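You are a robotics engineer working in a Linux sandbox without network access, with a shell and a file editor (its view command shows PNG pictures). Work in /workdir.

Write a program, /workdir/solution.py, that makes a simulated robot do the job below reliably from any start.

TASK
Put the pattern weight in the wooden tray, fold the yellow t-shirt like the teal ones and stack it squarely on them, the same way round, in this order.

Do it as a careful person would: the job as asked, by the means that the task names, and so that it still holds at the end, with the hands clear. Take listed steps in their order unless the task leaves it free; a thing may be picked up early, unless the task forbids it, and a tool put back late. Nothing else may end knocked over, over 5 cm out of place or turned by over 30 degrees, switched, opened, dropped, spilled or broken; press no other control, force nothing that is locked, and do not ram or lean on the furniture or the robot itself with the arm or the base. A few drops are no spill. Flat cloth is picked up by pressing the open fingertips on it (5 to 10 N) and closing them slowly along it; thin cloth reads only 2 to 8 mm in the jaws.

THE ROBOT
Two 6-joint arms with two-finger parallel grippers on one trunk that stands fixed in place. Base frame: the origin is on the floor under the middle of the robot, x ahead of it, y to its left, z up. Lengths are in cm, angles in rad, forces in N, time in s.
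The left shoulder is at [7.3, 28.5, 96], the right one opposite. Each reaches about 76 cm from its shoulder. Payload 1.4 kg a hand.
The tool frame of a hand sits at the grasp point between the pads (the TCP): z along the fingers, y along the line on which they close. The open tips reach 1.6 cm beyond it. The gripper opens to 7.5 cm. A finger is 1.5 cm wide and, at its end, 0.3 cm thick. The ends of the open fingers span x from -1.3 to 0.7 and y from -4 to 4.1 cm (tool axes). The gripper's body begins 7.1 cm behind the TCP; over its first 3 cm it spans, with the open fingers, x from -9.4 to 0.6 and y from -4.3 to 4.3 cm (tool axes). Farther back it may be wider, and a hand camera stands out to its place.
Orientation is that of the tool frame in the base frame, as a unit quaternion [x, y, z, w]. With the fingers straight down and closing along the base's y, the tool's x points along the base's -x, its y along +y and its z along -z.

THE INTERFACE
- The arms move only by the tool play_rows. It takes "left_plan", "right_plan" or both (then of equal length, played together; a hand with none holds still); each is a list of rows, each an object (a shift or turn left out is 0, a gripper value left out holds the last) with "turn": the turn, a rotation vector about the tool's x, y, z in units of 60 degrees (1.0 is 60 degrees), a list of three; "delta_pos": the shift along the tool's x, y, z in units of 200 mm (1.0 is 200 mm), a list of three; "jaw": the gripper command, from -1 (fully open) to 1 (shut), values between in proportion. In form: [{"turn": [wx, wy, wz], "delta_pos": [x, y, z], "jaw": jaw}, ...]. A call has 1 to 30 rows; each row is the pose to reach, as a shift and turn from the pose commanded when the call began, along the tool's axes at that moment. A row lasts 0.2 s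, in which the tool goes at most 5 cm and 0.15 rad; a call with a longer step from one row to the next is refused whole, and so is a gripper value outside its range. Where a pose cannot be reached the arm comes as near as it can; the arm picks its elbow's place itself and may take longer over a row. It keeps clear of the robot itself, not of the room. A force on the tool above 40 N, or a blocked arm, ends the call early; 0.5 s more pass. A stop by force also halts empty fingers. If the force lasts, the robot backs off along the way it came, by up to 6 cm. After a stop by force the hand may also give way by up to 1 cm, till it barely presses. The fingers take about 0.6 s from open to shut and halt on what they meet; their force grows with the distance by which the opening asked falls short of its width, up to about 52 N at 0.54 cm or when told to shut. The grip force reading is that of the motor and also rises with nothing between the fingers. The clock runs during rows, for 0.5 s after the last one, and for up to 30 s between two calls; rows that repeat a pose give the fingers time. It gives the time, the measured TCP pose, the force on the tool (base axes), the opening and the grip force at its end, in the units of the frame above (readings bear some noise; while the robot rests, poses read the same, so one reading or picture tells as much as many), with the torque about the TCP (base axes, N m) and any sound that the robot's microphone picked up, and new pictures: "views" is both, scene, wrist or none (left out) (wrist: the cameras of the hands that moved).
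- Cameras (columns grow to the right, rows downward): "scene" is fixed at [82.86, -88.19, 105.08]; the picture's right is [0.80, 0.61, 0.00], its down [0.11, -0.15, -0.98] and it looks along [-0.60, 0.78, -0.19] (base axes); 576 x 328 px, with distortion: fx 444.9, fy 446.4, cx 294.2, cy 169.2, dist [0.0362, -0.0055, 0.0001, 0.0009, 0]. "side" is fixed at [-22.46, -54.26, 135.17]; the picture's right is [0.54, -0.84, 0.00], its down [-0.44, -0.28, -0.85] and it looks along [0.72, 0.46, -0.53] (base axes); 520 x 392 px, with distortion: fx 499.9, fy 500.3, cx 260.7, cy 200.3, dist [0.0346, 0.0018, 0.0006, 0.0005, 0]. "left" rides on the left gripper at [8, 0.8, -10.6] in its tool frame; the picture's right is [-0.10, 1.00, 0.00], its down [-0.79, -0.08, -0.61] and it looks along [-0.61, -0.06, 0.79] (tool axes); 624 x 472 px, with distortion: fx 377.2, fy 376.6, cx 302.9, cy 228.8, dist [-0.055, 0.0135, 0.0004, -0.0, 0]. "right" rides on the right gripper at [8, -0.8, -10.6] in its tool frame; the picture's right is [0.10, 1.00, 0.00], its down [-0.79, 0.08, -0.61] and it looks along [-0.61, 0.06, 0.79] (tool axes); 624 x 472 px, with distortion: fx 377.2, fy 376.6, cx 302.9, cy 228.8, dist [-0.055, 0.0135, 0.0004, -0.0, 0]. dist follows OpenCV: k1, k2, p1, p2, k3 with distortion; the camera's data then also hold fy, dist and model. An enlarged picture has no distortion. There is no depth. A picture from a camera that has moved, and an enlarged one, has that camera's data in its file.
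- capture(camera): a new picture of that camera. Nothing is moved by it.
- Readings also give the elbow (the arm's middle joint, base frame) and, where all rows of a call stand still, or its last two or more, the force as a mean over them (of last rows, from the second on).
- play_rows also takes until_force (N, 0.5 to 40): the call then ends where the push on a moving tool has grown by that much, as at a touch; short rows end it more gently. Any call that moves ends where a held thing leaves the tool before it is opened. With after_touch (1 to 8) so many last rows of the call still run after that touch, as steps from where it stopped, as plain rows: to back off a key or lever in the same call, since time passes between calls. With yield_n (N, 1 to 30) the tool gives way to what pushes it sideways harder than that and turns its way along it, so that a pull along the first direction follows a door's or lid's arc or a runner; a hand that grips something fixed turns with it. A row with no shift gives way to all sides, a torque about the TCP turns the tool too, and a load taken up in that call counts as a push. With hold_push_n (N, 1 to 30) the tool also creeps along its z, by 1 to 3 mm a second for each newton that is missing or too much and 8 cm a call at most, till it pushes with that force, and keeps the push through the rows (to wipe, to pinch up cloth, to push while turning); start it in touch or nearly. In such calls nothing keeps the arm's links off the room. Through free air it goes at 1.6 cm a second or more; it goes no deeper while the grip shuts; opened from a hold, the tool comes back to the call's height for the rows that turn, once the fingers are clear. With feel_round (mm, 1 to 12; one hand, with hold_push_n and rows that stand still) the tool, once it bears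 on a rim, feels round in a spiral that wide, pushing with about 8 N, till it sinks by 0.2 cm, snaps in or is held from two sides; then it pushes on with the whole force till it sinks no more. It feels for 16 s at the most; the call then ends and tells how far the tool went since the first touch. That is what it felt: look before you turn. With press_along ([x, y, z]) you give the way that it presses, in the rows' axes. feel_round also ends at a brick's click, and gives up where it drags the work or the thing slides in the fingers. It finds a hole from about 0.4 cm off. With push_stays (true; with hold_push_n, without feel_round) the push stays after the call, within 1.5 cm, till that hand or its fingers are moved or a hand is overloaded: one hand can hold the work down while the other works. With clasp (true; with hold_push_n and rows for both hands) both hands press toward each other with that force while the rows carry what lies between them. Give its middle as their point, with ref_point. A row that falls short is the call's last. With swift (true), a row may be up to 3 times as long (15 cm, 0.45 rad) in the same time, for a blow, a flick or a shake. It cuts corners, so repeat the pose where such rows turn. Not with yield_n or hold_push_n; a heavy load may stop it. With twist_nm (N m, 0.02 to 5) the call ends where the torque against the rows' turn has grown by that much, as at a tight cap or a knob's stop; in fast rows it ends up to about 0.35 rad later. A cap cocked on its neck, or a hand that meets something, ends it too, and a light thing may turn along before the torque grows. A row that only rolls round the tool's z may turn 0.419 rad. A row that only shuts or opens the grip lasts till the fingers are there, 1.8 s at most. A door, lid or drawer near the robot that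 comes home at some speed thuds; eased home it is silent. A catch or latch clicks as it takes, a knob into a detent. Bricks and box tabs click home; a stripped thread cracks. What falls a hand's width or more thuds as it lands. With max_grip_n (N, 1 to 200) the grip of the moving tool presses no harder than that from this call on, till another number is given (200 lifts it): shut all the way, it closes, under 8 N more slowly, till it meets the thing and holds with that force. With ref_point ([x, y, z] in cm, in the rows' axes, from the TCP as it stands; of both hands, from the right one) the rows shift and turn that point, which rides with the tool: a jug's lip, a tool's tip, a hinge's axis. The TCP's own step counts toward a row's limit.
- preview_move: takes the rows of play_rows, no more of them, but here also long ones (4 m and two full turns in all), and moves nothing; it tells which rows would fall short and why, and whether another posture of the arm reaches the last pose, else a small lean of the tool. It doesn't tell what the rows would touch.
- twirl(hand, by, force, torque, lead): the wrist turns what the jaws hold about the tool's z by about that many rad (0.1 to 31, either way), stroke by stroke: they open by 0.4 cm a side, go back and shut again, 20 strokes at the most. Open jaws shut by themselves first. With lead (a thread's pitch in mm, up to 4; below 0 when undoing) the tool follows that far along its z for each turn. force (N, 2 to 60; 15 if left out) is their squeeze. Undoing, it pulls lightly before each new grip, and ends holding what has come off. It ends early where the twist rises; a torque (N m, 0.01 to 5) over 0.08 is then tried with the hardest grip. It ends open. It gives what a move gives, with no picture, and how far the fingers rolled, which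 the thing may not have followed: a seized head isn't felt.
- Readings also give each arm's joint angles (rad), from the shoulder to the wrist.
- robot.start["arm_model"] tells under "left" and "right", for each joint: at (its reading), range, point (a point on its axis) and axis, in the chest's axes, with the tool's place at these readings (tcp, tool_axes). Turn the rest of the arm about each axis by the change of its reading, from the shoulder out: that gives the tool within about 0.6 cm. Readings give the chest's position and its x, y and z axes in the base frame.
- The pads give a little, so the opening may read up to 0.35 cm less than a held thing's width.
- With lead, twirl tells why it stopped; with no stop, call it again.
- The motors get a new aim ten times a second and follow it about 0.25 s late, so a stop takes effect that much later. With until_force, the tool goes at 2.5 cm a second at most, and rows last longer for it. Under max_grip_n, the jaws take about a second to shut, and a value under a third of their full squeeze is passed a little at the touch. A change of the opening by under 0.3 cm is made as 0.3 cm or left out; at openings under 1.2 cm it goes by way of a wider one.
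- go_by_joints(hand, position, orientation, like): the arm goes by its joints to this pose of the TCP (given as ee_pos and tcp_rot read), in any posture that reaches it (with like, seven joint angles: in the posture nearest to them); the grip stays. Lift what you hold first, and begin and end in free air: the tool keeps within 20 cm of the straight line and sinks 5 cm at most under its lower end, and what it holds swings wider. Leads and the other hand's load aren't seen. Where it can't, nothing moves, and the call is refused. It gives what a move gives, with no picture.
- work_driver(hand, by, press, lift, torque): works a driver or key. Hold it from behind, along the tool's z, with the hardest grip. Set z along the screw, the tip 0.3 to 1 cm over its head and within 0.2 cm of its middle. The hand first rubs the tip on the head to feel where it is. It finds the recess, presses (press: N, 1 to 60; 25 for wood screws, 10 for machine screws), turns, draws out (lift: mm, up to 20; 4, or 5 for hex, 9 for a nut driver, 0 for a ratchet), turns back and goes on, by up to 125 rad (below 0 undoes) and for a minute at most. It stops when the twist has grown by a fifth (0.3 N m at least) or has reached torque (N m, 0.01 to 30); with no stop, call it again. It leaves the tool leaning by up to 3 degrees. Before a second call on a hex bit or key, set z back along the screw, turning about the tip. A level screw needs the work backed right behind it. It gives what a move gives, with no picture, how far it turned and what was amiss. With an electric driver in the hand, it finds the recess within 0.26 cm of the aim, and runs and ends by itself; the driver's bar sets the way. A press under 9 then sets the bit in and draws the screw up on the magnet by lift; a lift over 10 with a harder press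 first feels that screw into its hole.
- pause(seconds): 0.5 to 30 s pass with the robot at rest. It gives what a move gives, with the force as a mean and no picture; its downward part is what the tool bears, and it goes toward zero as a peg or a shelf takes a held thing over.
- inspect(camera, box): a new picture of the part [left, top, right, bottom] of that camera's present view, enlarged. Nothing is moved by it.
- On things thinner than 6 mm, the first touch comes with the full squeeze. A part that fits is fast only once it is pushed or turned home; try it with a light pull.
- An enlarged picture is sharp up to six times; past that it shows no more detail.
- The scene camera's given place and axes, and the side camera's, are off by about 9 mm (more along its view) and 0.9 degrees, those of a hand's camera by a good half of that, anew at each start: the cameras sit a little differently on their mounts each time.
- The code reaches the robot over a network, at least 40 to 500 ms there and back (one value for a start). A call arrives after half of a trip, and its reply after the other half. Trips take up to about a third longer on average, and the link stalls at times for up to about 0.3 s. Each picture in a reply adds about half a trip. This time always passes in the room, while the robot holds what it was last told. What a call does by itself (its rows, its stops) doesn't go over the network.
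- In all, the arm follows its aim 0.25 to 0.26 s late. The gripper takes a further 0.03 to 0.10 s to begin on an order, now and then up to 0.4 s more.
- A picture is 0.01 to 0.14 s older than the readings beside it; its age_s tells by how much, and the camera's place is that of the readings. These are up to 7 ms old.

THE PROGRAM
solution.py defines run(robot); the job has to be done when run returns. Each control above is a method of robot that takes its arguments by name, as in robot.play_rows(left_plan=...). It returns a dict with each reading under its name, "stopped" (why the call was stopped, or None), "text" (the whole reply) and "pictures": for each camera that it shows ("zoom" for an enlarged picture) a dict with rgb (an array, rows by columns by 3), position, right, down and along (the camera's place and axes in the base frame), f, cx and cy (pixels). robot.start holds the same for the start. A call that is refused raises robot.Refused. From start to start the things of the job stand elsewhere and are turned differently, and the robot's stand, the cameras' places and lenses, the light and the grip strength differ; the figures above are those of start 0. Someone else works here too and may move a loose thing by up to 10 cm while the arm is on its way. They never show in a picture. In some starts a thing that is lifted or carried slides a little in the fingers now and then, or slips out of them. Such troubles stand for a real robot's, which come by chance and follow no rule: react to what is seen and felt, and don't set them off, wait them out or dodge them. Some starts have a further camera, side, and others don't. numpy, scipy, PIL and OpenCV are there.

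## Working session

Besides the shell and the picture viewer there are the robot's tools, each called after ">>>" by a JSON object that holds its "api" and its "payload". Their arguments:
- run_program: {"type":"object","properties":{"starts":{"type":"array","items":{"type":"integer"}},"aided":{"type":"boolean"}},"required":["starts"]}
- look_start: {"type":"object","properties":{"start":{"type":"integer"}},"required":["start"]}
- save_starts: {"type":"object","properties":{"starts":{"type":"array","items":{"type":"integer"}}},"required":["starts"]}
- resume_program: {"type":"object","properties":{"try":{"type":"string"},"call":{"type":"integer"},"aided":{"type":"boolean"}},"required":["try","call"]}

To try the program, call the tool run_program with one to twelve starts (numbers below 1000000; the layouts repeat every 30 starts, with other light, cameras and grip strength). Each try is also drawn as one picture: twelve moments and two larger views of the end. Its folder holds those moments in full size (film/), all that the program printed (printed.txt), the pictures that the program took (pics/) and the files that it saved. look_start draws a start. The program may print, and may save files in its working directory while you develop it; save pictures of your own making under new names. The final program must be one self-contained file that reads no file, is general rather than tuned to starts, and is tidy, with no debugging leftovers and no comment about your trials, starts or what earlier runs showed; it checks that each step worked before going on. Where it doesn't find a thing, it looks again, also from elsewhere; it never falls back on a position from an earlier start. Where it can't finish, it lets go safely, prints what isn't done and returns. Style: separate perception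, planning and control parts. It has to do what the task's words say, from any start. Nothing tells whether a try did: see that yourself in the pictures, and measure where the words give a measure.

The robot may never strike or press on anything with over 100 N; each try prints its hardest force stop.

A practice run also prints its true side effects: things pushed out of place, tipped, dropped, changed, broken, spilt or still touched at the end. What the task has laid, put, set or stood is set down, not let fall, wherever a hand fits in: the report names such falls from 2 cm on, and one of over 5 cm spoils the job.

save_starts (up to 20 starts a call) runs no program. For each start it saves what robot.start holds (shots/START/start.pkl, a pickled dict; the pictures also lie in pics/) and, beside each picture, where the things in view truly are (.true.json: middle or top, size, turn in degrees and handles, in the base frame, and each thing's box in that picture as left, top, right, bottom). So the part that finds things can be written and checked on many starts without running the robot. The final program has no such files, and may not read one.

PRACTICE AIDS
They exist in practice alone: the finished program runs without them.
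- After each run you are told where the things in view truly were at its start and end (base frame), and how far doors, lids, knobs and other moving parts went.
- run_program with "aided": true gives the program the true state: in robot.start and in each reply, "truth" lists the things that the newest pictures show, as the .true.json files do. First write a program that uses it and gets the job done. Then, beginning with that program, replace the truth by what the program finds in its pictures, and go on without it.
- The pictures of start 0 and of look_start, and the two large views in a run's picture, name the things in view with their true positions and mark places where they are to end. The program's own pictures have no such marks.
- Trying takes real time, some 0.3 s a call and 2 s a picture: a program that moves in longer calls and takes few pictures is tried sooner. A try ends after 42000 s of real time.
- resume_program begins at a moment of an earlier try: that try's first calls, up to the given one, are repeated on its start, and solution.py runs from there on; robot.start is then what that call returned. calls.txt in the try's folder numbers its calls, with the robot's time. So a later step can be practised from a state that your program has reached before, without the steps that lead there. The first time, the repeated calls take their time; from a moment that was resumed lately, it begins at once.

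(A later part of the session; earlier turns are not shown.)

```bash
cd /workdir/dev; ls; wc -l src/* lab*.py l?.py harness.py; cat build.sh; ls ../runs | tail -30
```

```text
a1.py
a2.py
a3.py
ba0.py
ba1.py
ba2.py
ba3.py
base.py
build.sh
c1.py
c2.py
c3.py
c4.py
chk.py
e1.py
e2.py
e3.py
e4.py
ed.py
fake.py
harness.py
kin0.py
l1.py
l2.py
l3.py
lab0.py
lab1.py
lay.py
ld.py
lib.py
mkstate.py
mm.py
mont.py
ms.py
mt.py
ortho.py
p1.py
p2.py
rep.sh
show.py
src
src_v1
src_v2
st
sv.py
sv0.py
sv1.py
t0.py
t1.py
t10.py
t11.py
t12.py
t13.py
t2.py
t3.py
t4.py
t5.py
t6.py
t7.py
t8.py
t9.py
x1.py
x2.py
x3.py
x4.py
x5.py
x6.py
x7.py
    18 src/a_head.py
   170 src/b_kin.py
   169 src/c_calib.py
   290 src/d_map.py
    99 src/e_shirt.py
   278 src/f_plan.py
   105 src/f_push.py
   159 src/g_ctrl.py
   196 src/h_job.py
    77 src/i_shirt.py
   166 lab0.py
    94 lab1.py
    11 l1.py
    10 l2.py
     5 l3.py
    14 ld.py
    78 harness.py
  1939 total
#!/bin/bash
cd /workdir/dev; if [ -z "$1" ]; then cat src/*.py > ../solution.py; else cat src/*.py harness.py "$@" > ../solution.py; fi; python3 -c "compile(open('/workdir/solution.py').read(),'s','exec')"
015_start6
015_start7
016_start0
016_start11
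016_start14
016_start16
016_start19
016_start25
016_start26
016_start7
017_start10
017_start11
017_start14
017_start15
017_start16
017_start19
017_start21
017_start24
017_start25
017_start26
017_start6
017_start7
018_start25
019_start25
020_start25
021_start25
022_start25
023_start25
024_start25
025_start25
```

```bash
cd /workdir/dev; cat src/a_*.py; cat src/b_kin.py
```

```text
"""Put the pattern weight in its tray, fold the yellow t-shirt and stack it on the teal ones.

Parts: geometry, perception (calibration, table map, things, shirt), planning, control and the job.
Lengths are in cm, angles in rad, and places in the robot's base frame.
"""
import itertools
import math
from dataclasses import dataclass

import cv2
import numpy as np
from scipy import interpolate, ndimage, optimize, sparse
from scipy.spatial.transform import Rotation

HANDS = ('left', 'right')
SIDE = {'left': 1.0, 'right': -1.0}
TABLE_Z = 74.0
UP = np.array([0.0, 0.0, 1.0])


# ======================================================================================
# Geometry and arm kinematics
# ======================================================================================

SHOULDER = {hand: np.array([6.0, 30.0 * SIDE[hand], 96.0]) for hand in HANDS}
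UPPER_ARM, FOREARM, WRIST = 26.4, (24.5, 6.0), 7.4
WRIST_TO_TCP = np.array([4.4, 0.0, 16.63])
LEAST_BEND = 0.25
JOINT_LOW = np.array([-2.58, -1.535, math.atan2(FOREARM[1], FOREARM[0]) + LEAST_BEND, -1.535, -1.535, -2.059])
JOINT_HIGH = np.array([2.58, 2.059, 3.054, 1.535, 1.535, 2.059])
TOOL_AT_ZERO = np.array([[0.0, 0.0, 1.0], [0.0, 1.0, 0.0], [-1.0, 0.0, 0.0]])
TOOL_DOWN = np.diag([-1.0, 1.0, -1.0])
PLATE_FRONT, PLATE_TOP = 17.0, 90.0
TIP_Z = 1.6
JAW_OPEN = 7.5


def other_hand(hand):
    return 'right' if hand == 'left' else 'left'


def rot_x(a):
    c, s = math.cos(a), math.sin(a)
    return np.array([[1, 0, 0], [0, c, -s], [0, s, c]])


def rot_y(a):
    c, s = math.cos(a), math.sin(a)
    return np.array([[c, 0, s], [0, 1, 0], [-s, 0, c]])


def rot_z(a):
    c, s = math.cos(a), math.sin(a)
    return np.array([[c, -s, 0], [s, c, 0], [0, 0, 1]])


def rot_vec(vector):
    return cv2.Rodrigues(np.asarray(vector, float))[0]


def turn_between(first, second):
    """The rotation vector from one orientation to another, in the axes of the first."""
    return Rotation.from_matrix(first.T @ second).as_rotvec()


def heading(angle):
    return np.array([math.cos(angle), math.sin(angle)])


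def headings(angles):
    return np.stack([np.cos(angles), np.sin(angles)], -1)


def bearing(vector):
    return math.atan2(vector[1], vector[0])


def length(vector):
    return float(np.linalg.norm(vector))


def unit(vector):
    return np.asarray(vector, float) / max(length(vector), 1e-9)


def wrap(angle, period=2 * math.pi):
    return (angle + period / 2) % period - period / 2


def ease(s):
    return s * s * (3 - 2 * s)


def at_height(xy, height):
    """The point so far above the table."""
    return np.array([xy[0], xy[1], TABLE_Z + height])


@dataclass
class Frame:
    """A place and a direction on the table; local x is ahead and local y to the left."""
    origin: np.ndarray
    angle: float

    def world(self, local):
        return self.origin + np.asarray(local, float) @ rot_z(self.angle)[:2, :2].T

    def local(self, world):
        return (np.asarray(world, float) - self.origin) @ rot_z(self.angle)[:2, :2]


def arm_points(hand, q):
    """Tool place and axes, and the shoulder, elbow, forearm end and wrist, at joint angles q."""
    base = rot_z(q[0])
    shoulder = SHOULDER[hand] + 2.0 * base[:, 0]
    elbow = shoulder + UPPER_ARM * (base @ rot_y(q[1]))[:, 2]
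    forearm_end = elbow + base @ rot_y(q[1] + q[2] - math.pi / 2) @ (FOREARM[0], 0, FOREARM[1])
    pitched = base @ rot_y(q[1] + q[2] + q[3] - math.pi / 2)
    wrist = forearm_end + WRIST * pitched[:, 0]
    axes = pitched @ rot_z(q[4]) @ rot_x(q[5]) @ TOOL_AT_ZERO
    return wrist + axes @ WRIST_TO_TCP, axes, np.array([shoulder, elbow, forearm_end, wrist])


def forward(hand, q):
    return arm_points(hand, q)[:2]


def inverse(hand, place, axes):
    """Joint angles for a tool pose; where it is too far away, the elbow's lies beyond its limit."""
    wrist = place - axes @ WRIST_TO_TCP - SHOULDER[hand]
    azimuth = bearing(wrist)
    hand_turn = rot_z(-azimuth) @ axes @ TOOL_AT_ZERO.T
    pitch = math.atan2(-hand_turn[2, 0], hand_turn[0, 0])
    out = math.hypot(wrist[0], wrist[1]) - 2.0 - WRIST * math.cos(pitch)
    up = wrist[2] + WRIST * math.sin(pitch)
    forearm = math.hypot(*FOREARM)
    cosine = (out * out + up * up - UPPER_ARM ** 2 - forearm ** 2) / (2 * UPPER_ARM * forearm)
    bend = math.acos(min(max(cosine, -1.0), math.cos(LEAST_BEND)))
    lift = math.atan2(out, up) - math.atan2(forearm * math.sin(bend), UPPER_ARM + forearm * math.cos(bend))
    elbow = bend + bearing(FOREARM)
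    return np.array([azimuth, lift, elbow - 3 * max(cosine - math.cos(LEAST_BEND), 0), pitch - lift - elbow + math.pi / 2,
                     math.asin(min(1.0, max(-1.0, hand_turn[1, 0]))),
                     math.atan2(-hand_turn[1, 2], hand_turn[1, 1])])


def joint_margins(q):
    return np.minimum(q - JOINT_LOW, JOINT_HIGH - q)


def read_joints(reply, hand):
    j, side = reply[hand + '_joint angles'], SIDE[hand]
    return np.array([-side * j[0], j[1], j[3], j[4], side * (j[5] - math.pi / 2), -side * j[6]])


LINK_SHARES = np.array([np.interp([0, 0.25, 0.5, 0.75, 1, 1.2, 1.4, 1.6, 1.8, 2, 3], range(4), joint) for joint in np.eye(4)]).T
TOOL_BALLS = np.array([[0, 0, -0.5], [-1.5, 0, -4], [-4.4, 0, -9], [-4.4, 2, -8], [-4.4, -2, -8], [2, 0, -12], [8, 0, -11]])
BALL_RADII = np.array([5.0] * 10 + [4.5] + [1.8, 3.5, 5.0, 3.5, 3.5, 2.5, 3.0])
KEPT_FREE = np.concatenate([[7.0] * 9, [8.3, 7.4], BALL_RADII[11:]])


def arm_balls(hand, q):
    """Centres of balls that cover the arm, its gripper and its camera."""
    place, axes, joints = arm_points(hand, q)
    return np.concatenate([LINK_SHARES @ joints, place + TOOL_BALLS @ axes.T])


def ball_gaps(left, right):
    """Distances between two arms' balls beyond what the robot itself keeps free."""
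    return np.linalg.norm(left[:, None] - right, axis=2) - KEPT_FREE[:, None] - KEPT_FREE


def arm_gap(joints):
    return float(ball_gaps(*(arm_balls(hand, joints[hand]) for hand in HANDS)).min())


def body_gap(balls):
    """The free distance between an arm, from its forearm's end on, and the robot's mounting plate and pedestals."""
    centres, radii = balls[9:], BALL_RADII[9:]
    plate = np.maximum(centres[:, 0] - PLATE_FRONT, centres[:, 2] - PLATE_TOP) - radii
    plate[-1] = max(plate[-1], min(centres[-1, 2] - 88.5, centres[-1, 0] - 15.0))
    beside = np.hypot(centres[:, 0] - SHOULDER['left'][0], np.abs(centres[:, 1]) - SHOULDER['left'][1])
    pedestals = np.maximum(beside - 6.5, centres[:, 2] - 103.0) - radii
    return float(min(plate.min(), pedestals.min()))


def lowest_point(balls, first=0):
    """The height above the table of the lowest ball from this one on."""
    return float((balls[first:, 2] - BALL_RADII[first:]).min()) - TABLE_Z
```

```bash
cd /workdir/dev; cat src/c_calib.py; cat src/d_map.py
```

```text
# ======================================================================================
# Perception: pictures and calibration
# ======================================================================================

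class View:
    """A hand camera's picture, with the arm's state when it was taken."""

    def __init__(self, hand, picture, q, way, other_q):
        self.hand, self.q, self.way, self.other_q, self.rgb = hand, q, way, other_q, picture['rgb']
        self.tones = self.free = None
        self.lens = np.array([[picture['f'], 0, picture['cx']],
                              [0, picture.get('fy', picture['f']), picture['cy']], [0, 0, 1.0]])
        self.dist = np.asarray(picture.get('dist', np.zeros(5)), float)
        place, axes = forward(hand, q)
        u, _, v = np.linalg.svd(np.stack([picture['right'], picture['down'], picture['along']], 1))
        self.mount = axes.T @ (picture['position'] - place), axes.T @ u @ v
        self.place, self.axes = np.asarray(picture['position'], float), u @ v

    def rays(self, pixels):
        """Directions of these pixels in the camera's own axes."""
        flat = cv2.undistortPoints(np.asarray(pixels, float).reshape(-1, 1, 2), self.lens, self.dist)
        return np.column_stack([flat.reshape(-1, 2), np.ones(len(flat))])

    def on_plane(self, pixels, height):
        """Where these pixels lie on a level plane so far above the table."""
        return meet_plane(self.place, self.rays(pixels) @ self.axes.T, height)

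    def project(self, points):
        local = (np.asarray(points, float) - self.place) @ self.axes
        x, y = (np.clip(local[..., i] / np.maximum(local[..., 2], 1e-3), -1.5, 1.5) for i in (0, 1))
        k1, k2, p1, p2 = self.dist[:4]
        r2 = x * x + y * y
        gain = 1 + k1 * r2 + k2 * r2 * r2
        column = x * gain + 2 * p1 * x * y + p2 * (r2 + 2 * x * x)
        row = y * gain + p1 * (r2 + 2 * y * y) + 2 * p2 * x * y
        return np.stack([self.lens[0, 2] + self.lens[0, 0] * column, self.lens[1, 2] + self.lens[1, 1] * row], -1)


def meet_plane(origins, directions, height):
    run = (TABLE_Z + height - origins[..., 2]) / np.minimum(directions[..., 2], -1e-3)
    return origins[..., :2] + run[..., None] * directions[..., :2]


class ArmModel:
    """How an arm and its camera truly stand, given what the motors read."""
    SPREAD = np.array([0.05] * 6 + [0.005] * 6 + [0.01] * 3 + [0.5] * 3 + [1.5] * 3)
    USUAL_PLAY = np.radians([0.15, 0.12, 0.03, 0.1, 0.25, 0.47])

    def __init__(self, hand, values=np.zeros(len(SPREAD))):
        self.hand = hand
        self.offset, play, turn, self.camera_shift, self.shift = np.split(values * self.SPREAD, [6, 12, 15, 18])
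        self.play = self.USUAL_PLAY + play
        self.camera_turn = rot_vec(turn)

    def tool(self, q, way):
        place, axes = forward(self.hand, q + self.offset - self.play * way)
        return place + self.shift, axes

    def joints(self, place, axes):
        """The readings at which the tool is truly at this pose, the gears' play aside."""
        return inverse(self.hand, place - self.shift, axes) - self.offset

    def mount(self, view):
        return view.mount[0] + self.camera_shift, self.camera_turn @ view.mount[1]

    def camera(self, view):
        place, axes = self.tool(view.q, view.way)
        shift, turn = self.mount(view)
        return place + axes @ shift, axes @ turn

    def locate(self, view):
        view.place, view.axes = self.camera(view)
        return view


OPEN_TIPS = np.array([[0.25, -3.88, 1.6], [0.25, 3.88, 1.6]])


def find_gripper(views):
    """The pixels that the open gripper covers in all these views, and those of its two tips."""
    greys = [cv2.cvtColor(view.rgb, cv2.COLOR_RGB2GRAY).astype(np.float32) for view in views]
    usual = np.percentile([grey / np.percentile(grey, 75) for grey in greys], 70, axis=0)
    labels, _ = ndimage.label(ndimage.binary_opening(usual < 0.62))
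    mask = np.isin(labels, [label for label in np.unique(labels[-1]) if label])
    middle = int(views[0].lens[0, 2])
    tips = []
    for first, half in ((0, mask[:, :middle]), (middle, mask[:, middle:])):
        top = int(np.argmax(half.sum(1) >= 3))
        tips.append((first + np.nonzero(half[top:top + 3])[1].mean(), top))
    return mask, np.array(tips)


def match_views(views, grippers):
    """Matching features: the two views' numbers, both rays, and whether it looks like bare table."""
    sift = cv2.SIFT_create(nfeatures=2000, contrastThreshold=0.008)
    features = []
    for view in views:
        free = ~ndimage.binary_dilation(grippers[view.hand], iterations=8)
        keys, marks = sift.detectAndCompute(cv2.cvtColor(view.rgb, cv2.COLOR_RGB2GRAY), free.astype(np.uint8))
        pixels = np.array([key.pt for key in keys]) - 0.25
        colour = cv2.blur(view.rgb, (9, 9))[pixels[:, 1].astype(int), pixels[:, 0].astype(int)] + 8.0
        usual = np.median(view.rgb[free], axis=0) + 8.0
        bare = (np.ptp(np.log(colour / usual), axis=1) < 0.3) & (colour[:, 1] > 0.6 * usual[1])
        features.append((view.rays(pixels), np.sqrt(marks / marks.sum(1, keepdims=True)), bare,
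                         view.on_plane(pixels, 1.0).astype(np.float32)))
    rng, found = np.random.default_rng(0), []
    for i, j in itertools.combinations(range(len(views)), 2):
        (rays_a, marks_a, bare_a, spots_a), (rays_b, marks_b, bare_b, spots_b) = features[i], features[j]
        likeness = marks_a @ marks_b.T
        a, b = np.arange(len(likeness)), likeness.argmax(1)
        best = likeness[a, b]
        likeness[a, b] = 0
        good = (1 - best < 0.64 * (1 - likeness.max(1))) & (np.linalg.norm(spots_a - spots_b[b], axis=1) < 14)
        a, b = a[good], b[good]
        if len(a) < 12:
            continue
        _, inliers = cv2.findEssentialMat(rays_a[a, :2], rays_b[b, :2], np.eye(3), cv2.RANSAC, 0.999, 0.003)
        if inliers is None or inliers.sum() < 10:
            continue
        a, b = a[inliers.ravel() > 0], b[inliers.ravel() > 0]
        bare = bare_a[a] & bare_b[b]
        for group in (np.flatnonzero(bare), np.flatnonzero(~bare)):
            found += [(i, j, rays_a[a[k]], rays_b[b[k]], bare[k]) for k in rng.permutation(group)[:15]]
    return [np.array(column) for column in zip(*found)]


def calibrate(views):
    """Fit both arm models so that the views agree with each other, the table and the fingertips.

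    Gives the models, the gripper masks and the typical misfit in pixels.
    """
    own = {hand: [view for view in views if view.hand == hand] for hand in HANDS}
    grippers, tips = {}, {}
    for hand in HANDS:
        grippers[hand], pixels = find_gripper(own[hand])
        tips[hand] = own[hand][0].rays(pixels)[:, :2]
    first, second, rays_a, rays_b, bare = match_views(views, grippers)
    focal, matches = views[0].lens[0, 0], len(first) + bare.sum()

    def models_of(values):
        return {hand: ArmModel(hand, part) for hand, part in zip(HANDS, np.split(values, 2))}

    def misfits(values):
        models = models_of(values)
        places, axes = map(np.array, zip(*(models[view.hand].camera(view) for view in views)))
        a, b = np.einsum('nij,nj->ni', axes[first], rays_a), np.einsum('nij,nj->ni', axes[second], rays_b)
        base = places[second] - places[first]
        normal_a, normal_b = np.cross(base, a), np.cross(base, b)
        across = (normal_a * b).sum(1) / np.sqrt((normal_a ** 2 + normal_b ** 2).sum(1))
        apart = meet_plane(places[first], a, 0.0) - meet_plane(places[second], b, 0.0)
        along = (apart * base[:, :2]).sum(1) / np.linalg.norm(base[:, :2], axis=1) / 90.0
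        fingers = []
        for hand in HANDS:
            shift, turn = models[hand].mount(own[hand][0])
            local = (OPEN_TIPS - shift) @ turn
            fingers.append((local[:, :2] / local[:, 2:] - tips[hand]).ravel())
        return np.concatenate([focal * across, focal * along[bare], focal * np.concatenate(fingers) / 1.5, values])

    values = np.zeros(2 * len(ArmModel.SPREAD))
    for step in range(16):
        now = misfits(values)
        slopes = np.column_stack([(misfits(values + 1e-3 * e) - now) / 1e-3 for e in np.eye(len(values))])
        scale = max(1.0, 20 * 0.7 ** step)
        weights = np.ones(len(now))
        weights[:matches] = 0.1 / (scale ** 2 + now[:matches] ** 2)
        values -= np.linalg.solve(slopes.T @ (slopes * weights[:, None]), slopes.T @ (weights * now))
    return models_of(values), grippers, float(np.median(np.abs(misfits(values)[:len(first)])))


# ======================================================================================
# Perception: the table seen from above, and the things on it
# ======================================================================================

def log_tones(rgb):
    """Per pixel: redness, yellowness and brightness, as logarithms."""
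    red, green, blue = np.moveaxis(np.log(rgb.astype(np.float32) + 8), -1, 0)
    return np.stack([red - green, green - blue, green], -1)


def table_tone(views, gripper):
    """The commonest light colour in one camera's views, which is the table's."""
    pixels = np.vstack([view.rgb[::4, ::4][~gripper[::4, ::4]] for view in views])
    tones = log_tones(pixels[(pixels.max(1) < 250) & (pixels[:, 1] > 0.6 * np.median(pixels[:, 1]))])
    counts, reds, yellows = np.histogram2d(tones[:, 0], tones[:, 1], bins=100, range=[[-0.5, 0.7]] * 2)
    i, j = np.unravel_index(ndimage.gaussian_filter(counts, 1.5).argmax(), counts.shape)
    return np.median(tones[np.abs(tones[:, :2] - (reds[i], yellows[j])).max(1) < 0.05], axis=0)


def is_yellow(tones):
    red, yellow = tones[..., 0], tones[..., 1]
    return (yellow > 0.3) & (yellow > 1.8 * red) & ((yellow > 0.42) | (red > 0.085))


def is_wood(tones):
    return (tones[..., 0] > 0.14) & (tones[..., 1] < 1.8 * tones[..., 0])


def is_teal(tones):
    return tones[..., 0] < -0.19


def is_bare(tones):
    return (np.abs(tones[..., 0]) < 0.09) & (tones[..., 1] < 0.35) & (tones[..., 2] > -1.0)


def disc(radius):
    size = 2 * int(round(radius)) + 1
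    return cv2.getStructuringElement(cv2.MORPH_ELLIPSE, (size, size))


def opened(mask, radius):
    return cv2.morphologyEx(mask.astype(np.uint8), cv2.MORPH_OPEN, disc(radius)) > 0


def closed(mask, radius):
    return cv2.morphologyEx(mask.astype(np.uint8), cv2.MORPH_CLOSE, disc(radius)) > 0


def grown(mask, radius):
    return cv2.dilate(mask.astype(np.uint8), disc(radius)) > 0


def blobs(mask):
    """The connected parts of a mask with their holes filled, the largest first."""
    labels, _ = ndimage.label(mask)
    sizes = np.bincount(labels.ravel())[1:]
    return [ndimage.binary_fill_holes(labels == k + 1) for k in np.argsort(-sizes)[:12]]


class Eyes:
    """Turns raw views into located ones, with colours relative to the table and the robot masked out."""

    def __init__(self, views):
        self.models, self.grippers, self.misfit = calibrate(views)
        self.whites = {hand: table_tone([view for view in views if view.hand == hand], self.grippers[hand])
                       for hand in HANDS}
        self.mounts = {view.hand: self.models[view.hand].mount(view) for view in views}
        self.lenses = {view.hand: view.lens for view in views}

    def prepare(self, view):
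        self.models[view.hand].locate(view)
        view.tones = log_tones(view.rgb) - self.whites[view.hand]
        hidden = grown(self.grippers[view.hand], 7).astype(np.uint8)
        other = other_hand(view.hand)
        for centre, radius in zip(arm_balls(other, view.other_q + self.models[other].offset), BALL_RADII):
            ahead = (centre - view.place) @ view.axes[:, 2]
            if ahead > radius:
                cv2.circle(hidden, view.project(centre).astype(int).tolist(), int(view.lens[0, 0] * (radius + 2) / ahead), 1, -1)
        view.free = hidden == 0
        return view


class TableMap:
    """Views laid onto a level plane and merged; rows run against local x, columns against local y."""

    def __init__(self, views, frame, size, scale, height):
        self.views, self.frame, self.scale, self.height = views, frame, scale, height
        self.shape = int(size[0] * scale), int(size[1] * scale)
        self.places = self.world(np.moveaxis(np.indices(self.shape), 0, -1))
        points = np.dstack([self.places, np.full(self.shape, TABLE_Z + height)])
        self.layers, self.weights = map(np.array, zip(*(self.lay(view, points) for view in views)))
        self.seen = self.weights.sum(0) > 0
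        self.tones = np.dstack([weighted_median(self.layers[..., k], self.weights) for k in range(3)])
        self.tones[~self.seen] = (0, 0, -3)

    @staticmethod
    def lay(view, points):
        pixels = view.project(points).astype(np.float32)
        distance = np.linalg.norm(points - view.place, axis=-1)
        steep = (view.place[2] - points[..., 2]) / distance
        free = cv2.remap(view.free.astype(np.uint8), pixels, None, cv2.INTER_NEAREST)
        weight = free * np.clip(steep - 0.45, 0, 1) ** 2 * 50 / distance
        return cv2.remap(view.tones, pixels, None, cv2.INTER_LINEAR), weight.astype(np.float32)

    def world(self, cells):
        return self.frame.world((np.array(self.shape) / 2 - cells) / self.scale)

    def cells(self, places):
        return np.array(self.shape) / 2 - self.frame.local(places) * self.scale

    def sample(self, image, places):
        cells = np.moveaxis(self.cells(places), -1, 0)
        return ndimage.map_coordinates(image.astype(np.float32), cells, order=1, mode='nearest')

    def area(self, mask):
        return mask.sum() / self.scale ** 2

    def depth(self, mask):
        """The distance from the mask's outline, positive inside it."""
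        inside, outside = (cv2.distanceTransform(m.astype(np.uint8), cv2.DIST_L2, 0) for m in (mask, ~mask))
        return np.where(mask, inside - 0.5, 0.5 - outside) / self.scale

    def outline(self, mask):
        contours, _ = cv2.findContours(mask.astype(np.uint8), cv2.RETR_EXTERNAL, cv2.CHAIN_APPROX_NONE)
        return self.world(max(contours, key=len)[:, 0, ::-1])

    def covered(self, frame, size):
        """The cells within a rectangle."""
        return (np.abs(frame.local(self.places)) <= np.array(size) / 2).all(-1)


def weighted_median(values, weights):
    order = np.argsort(values, axis=0)
    share = np.cumsum(np.take_along_axis(weights, order, 0), axis=0)
    middle = np.argmax(share >= share[-1] / 2, axis=0)[None]
    return np.take_along_axis(values, np.take_along_axis(order, middle, 0), 0)[0]


@dataclass
class Box:
    """A rectangle on the table: its middle and direction, and its length and width."""
    frame: Frame
    size: np.ndarray

    def corners(self):
        return self.frame.world(np.array([[1, 1], [1, -1], [-1, -1], [-1, 1]]) * self.size / 2)

    def distance(self, places):
        beyond = np.abs(self.frame.local(places)) - self.size / 2
        return np.linalg.norm(np.maximum(beyond, 0), axis=-1) + np.minimum(beyond.max(-1), 0)


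class Patch:
    """An area of any shape on a map."""

    def __init__(self, chart, mask):
        self.chart, self.mask = chart, mask
        self.depth, self.outline = chart.depth(mask), chart.outline(mask)
        self.middle, self.area = chart.places[mask].mean(0), chart.area(mask)

    def distance(self, places):
        return -self.chart.sample(self.depth, places)

    def rim(self, spacing):
        """Evenly spaced points of the smoothed outline, and its outward normals there."""
        line = ndimage.gaussian_filter1d(self.outline, 0.25 * self.chart.scale, axis=0, mode='wrap')
        run = np.concatenate([[0], np.cumsum(np.linalg.norm(np.diff(line, axis=0), axis=1))])
        points = np.column_stack([np.interp(np.arange(0, run[-1], spacing), run, line[:, i]) for i in (0, 1)])
        normals = (np.roll(points, -1, 0) - np.roll(points, 1, 0))[:, ::-1] * (1, -1)
        normals /= np.linalg.norm(normals, axis=1, keepdims=True) + 1e-9
        return points, normals * np.sign((normals * (points - self.middle)).sum())

    def exit(self, start, direction, reach=16.0):
        """The last place within the patch on a line from the start; the start itself if there is none."""
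        places = start + np.arange(0, reach, 0.1)[:, None] * direction
        inside = np.flatnonzero(self.distance(places) < 0)
        return places[inside[-1]] if len(inside) else np.array(start)

    def inner_point(self, wanted, depth):
        """The place nearest to the wanted one that lies at least so deep within the patch."""
        places = self.chart.places[self.depth >= min(depth, self.depth.max())]
        return places[np.linalg.norm(places - wanted, axis=1).argmin()]


def fit_box(outline):
    """The rectangle whose sides best follow an outline; its length is the longer side."""
    middle, size, angle = cv2.minAreaRect(outline.astype(np.float32))

    def box_of(v):
        return Box(Frame(v[:2], v[2]), v[3:])

    fits = [optimize.least_squares(lambda v: box_of(v).distance(outline), [*middle, math.radians(angle) + turn, *size],
                                   loss='cauchy', f_scale=0.3) for turn in (0.0, 0.4, -0.4)]
    box = box_of(min(fits, key=lambda fit: fit.cost).x)
    if box.size[1] > box.size[0]:
        box = Box(Frame(box.frame.origin, box.frame.angle + math.pi / 2), box.size[::-1])
    return box


def find_table(chart, anchor):
    """The table's top as a frame on its front edge that points away from the robot."""
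    bare = opened(is_bare(chart.tones), 2 * chart.scale)
    top = max(blobs(bare)[:3], key=lambda blob: chart.sample(chart.depth(blob), anchor[None])[0])
    floor = grown(opened(is_wood(chart.tones) & ~top, 1.5 * chart.scale), 2 * chart.scale)
    edge = chart.outline(top)
    edge = edge[(chart.sample(floor, edge) > 0.5) & (np.linalg.norm(edge, axis=1) < 75)]
    angles = np.radians(np.arange(-70, 70, 0.5))
    votes = [np.histogram(edge @ heading(angle), bins=np.arange(-20, 60, 0.5))[0] for angle in angles]
    i, j = np.unravel_index(ndimage.gaussian_filter(np.array(votes, float), 1).argmax(), np.shape(votes))
    return Frame(heading(angles[i]) * (-19.75 + 0.5 * j), angles[i])


TRAY_SIZE = np.array([19.0, 12.0])


def find_tray(chart, table):
    """The dark reddish rectangle of the tray's size with bare table around it, or None."""
    wood = is_wood(chart.tones) & (chart.tones[..., 2] < -0.4) & (table.local(chart.places)[..., 0] > 1)
    found = []
    for blob in blobs(opened(wood, 0.8 * chart.scale)):
        around = grown(blob, 3 * chart.scale) & ~grown(blob, chart.scale)
        if 100 < chart.area(blob) < 320 and is_bare(chart.tones)[around].mean() > 0.4:
            hull = cv2.convexHull(np.argwhere(blob)[:, ::-1].astype(np.int32))
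            box = fit_box(chart.outline(cv2.fillConvexPoly(np.zeros(chart.shape, np.uint8), hull, 1)))
            red, yellow, _ = np.median(chart.tones[blob], axis=0)
            if 8 < box.size[1] < 15 and 11 < box.size[0] < 22:
                found.append((0.01 * np.abs(box.size - TRAY_SIZE).sum() + yellow - 2 * red, box))
    return min(found, key=lambda option: option[0])[1] if found else None


WEIGHT_RADIUS = 2.4


def find_weight(chart):
    """The middle of the round brass thing of the weight's size, or None."""
    red, yellow = chart.tones[..., 0], chart.tones[..., 1]
    brass = closed(is_yellow(chart.tones), 0.4 * chart.scale).astype(np.float32)
    reach = int(4 * chart.scale)
    radius = np.linalg.norm(np.indices((2 * reach + 1,) * 2) - reach, axis=0) / chart.scale

    def ring(image, inner, outer):
        band = ((radius >= inner) & (radius < outer)).astype(np.float32)
        return cv2.filter2D(image, -1, band / band.sum())

    rim = ring(brass, WEIGHT_RADIUS - 0.6, WEIGHT_RADIUS)
    score = rim + 0.5 * ring(brass, 0, WEIGHT_RADIUS - 0.6) - ring(brass, WEIGHT_RADIUS + 0.1, WEIGHT_RADIUS + 0.9)
    score[(ring(red + 0.5 * yellow, 0, 2.0) < 0.4) | (rim < 0.6)] = 0
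    while score.max() > 0.95:
        place = chart.world(np.array(np.unravel_index(score.argmax(), score.shape)))
        if gloss(chart.views, place) > 0.29:
            return place
        score[np.linalg.norm(chart.places - place, axis=-1) < 2 * WEIGHT_RADIUS] = 0
    return None


def gloss(views, place):
    """How steeply the brightness changes around this place: much on turned brass, little on matt things."""
    chart = TableMap(views, Frame(place, 0.0), (5, 5), 8, 1.0)
    inner = np.linalg.norm(chart.places - place, axis=-1) < 1.7
    slopes = [chart.scale * np.hypot(*np.gradient(layer[..., 2]))[inner].mean()
              for layer, weight in zip(chart.layers, chart.weights) if weight[inner].min() > 0]
    return np.median(slopes) if slopes else 0.0


PILE_SIZE, PILE_HEIGHT = np.array([19.2, 17.3]), 4.0


def square_up(outline, angle):
    """The rectangle round an outline whose length lies about in this direction."""
    box = fit_box(outline)
    frame = Frame(box.frame.origin, angle + wrap(box.frame.angle - angle, math.pi / 2))
    low, high = np.percentile(frame.local(outline), [2, 98], axis=0)
    return Box(Frame(frame.world((low + high) / 2), frame.angle), high - low)


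def find_teal(chart):
    found = blobs(opened(is_teal(chart.tones), 0.6 * chart.scale))
    return found[0] if found and chart.area(found[0]) > 200 else None


def find_cloth(chart, leave_out=()):
    """The mask of the yellow shirt, or None."""
    yellow = is_yellow(chart.tones)
    for place, radius in leave_out:
        yellow &= np.linalg.norm(chart.places - place, axis=-1) > radius
    found = blobs(opened(closed(yellow, 0.3 * chart.scale), 0.4 * chart.scale))
    return found[0] if found and chart.area(found[0]) > 120 else None
```

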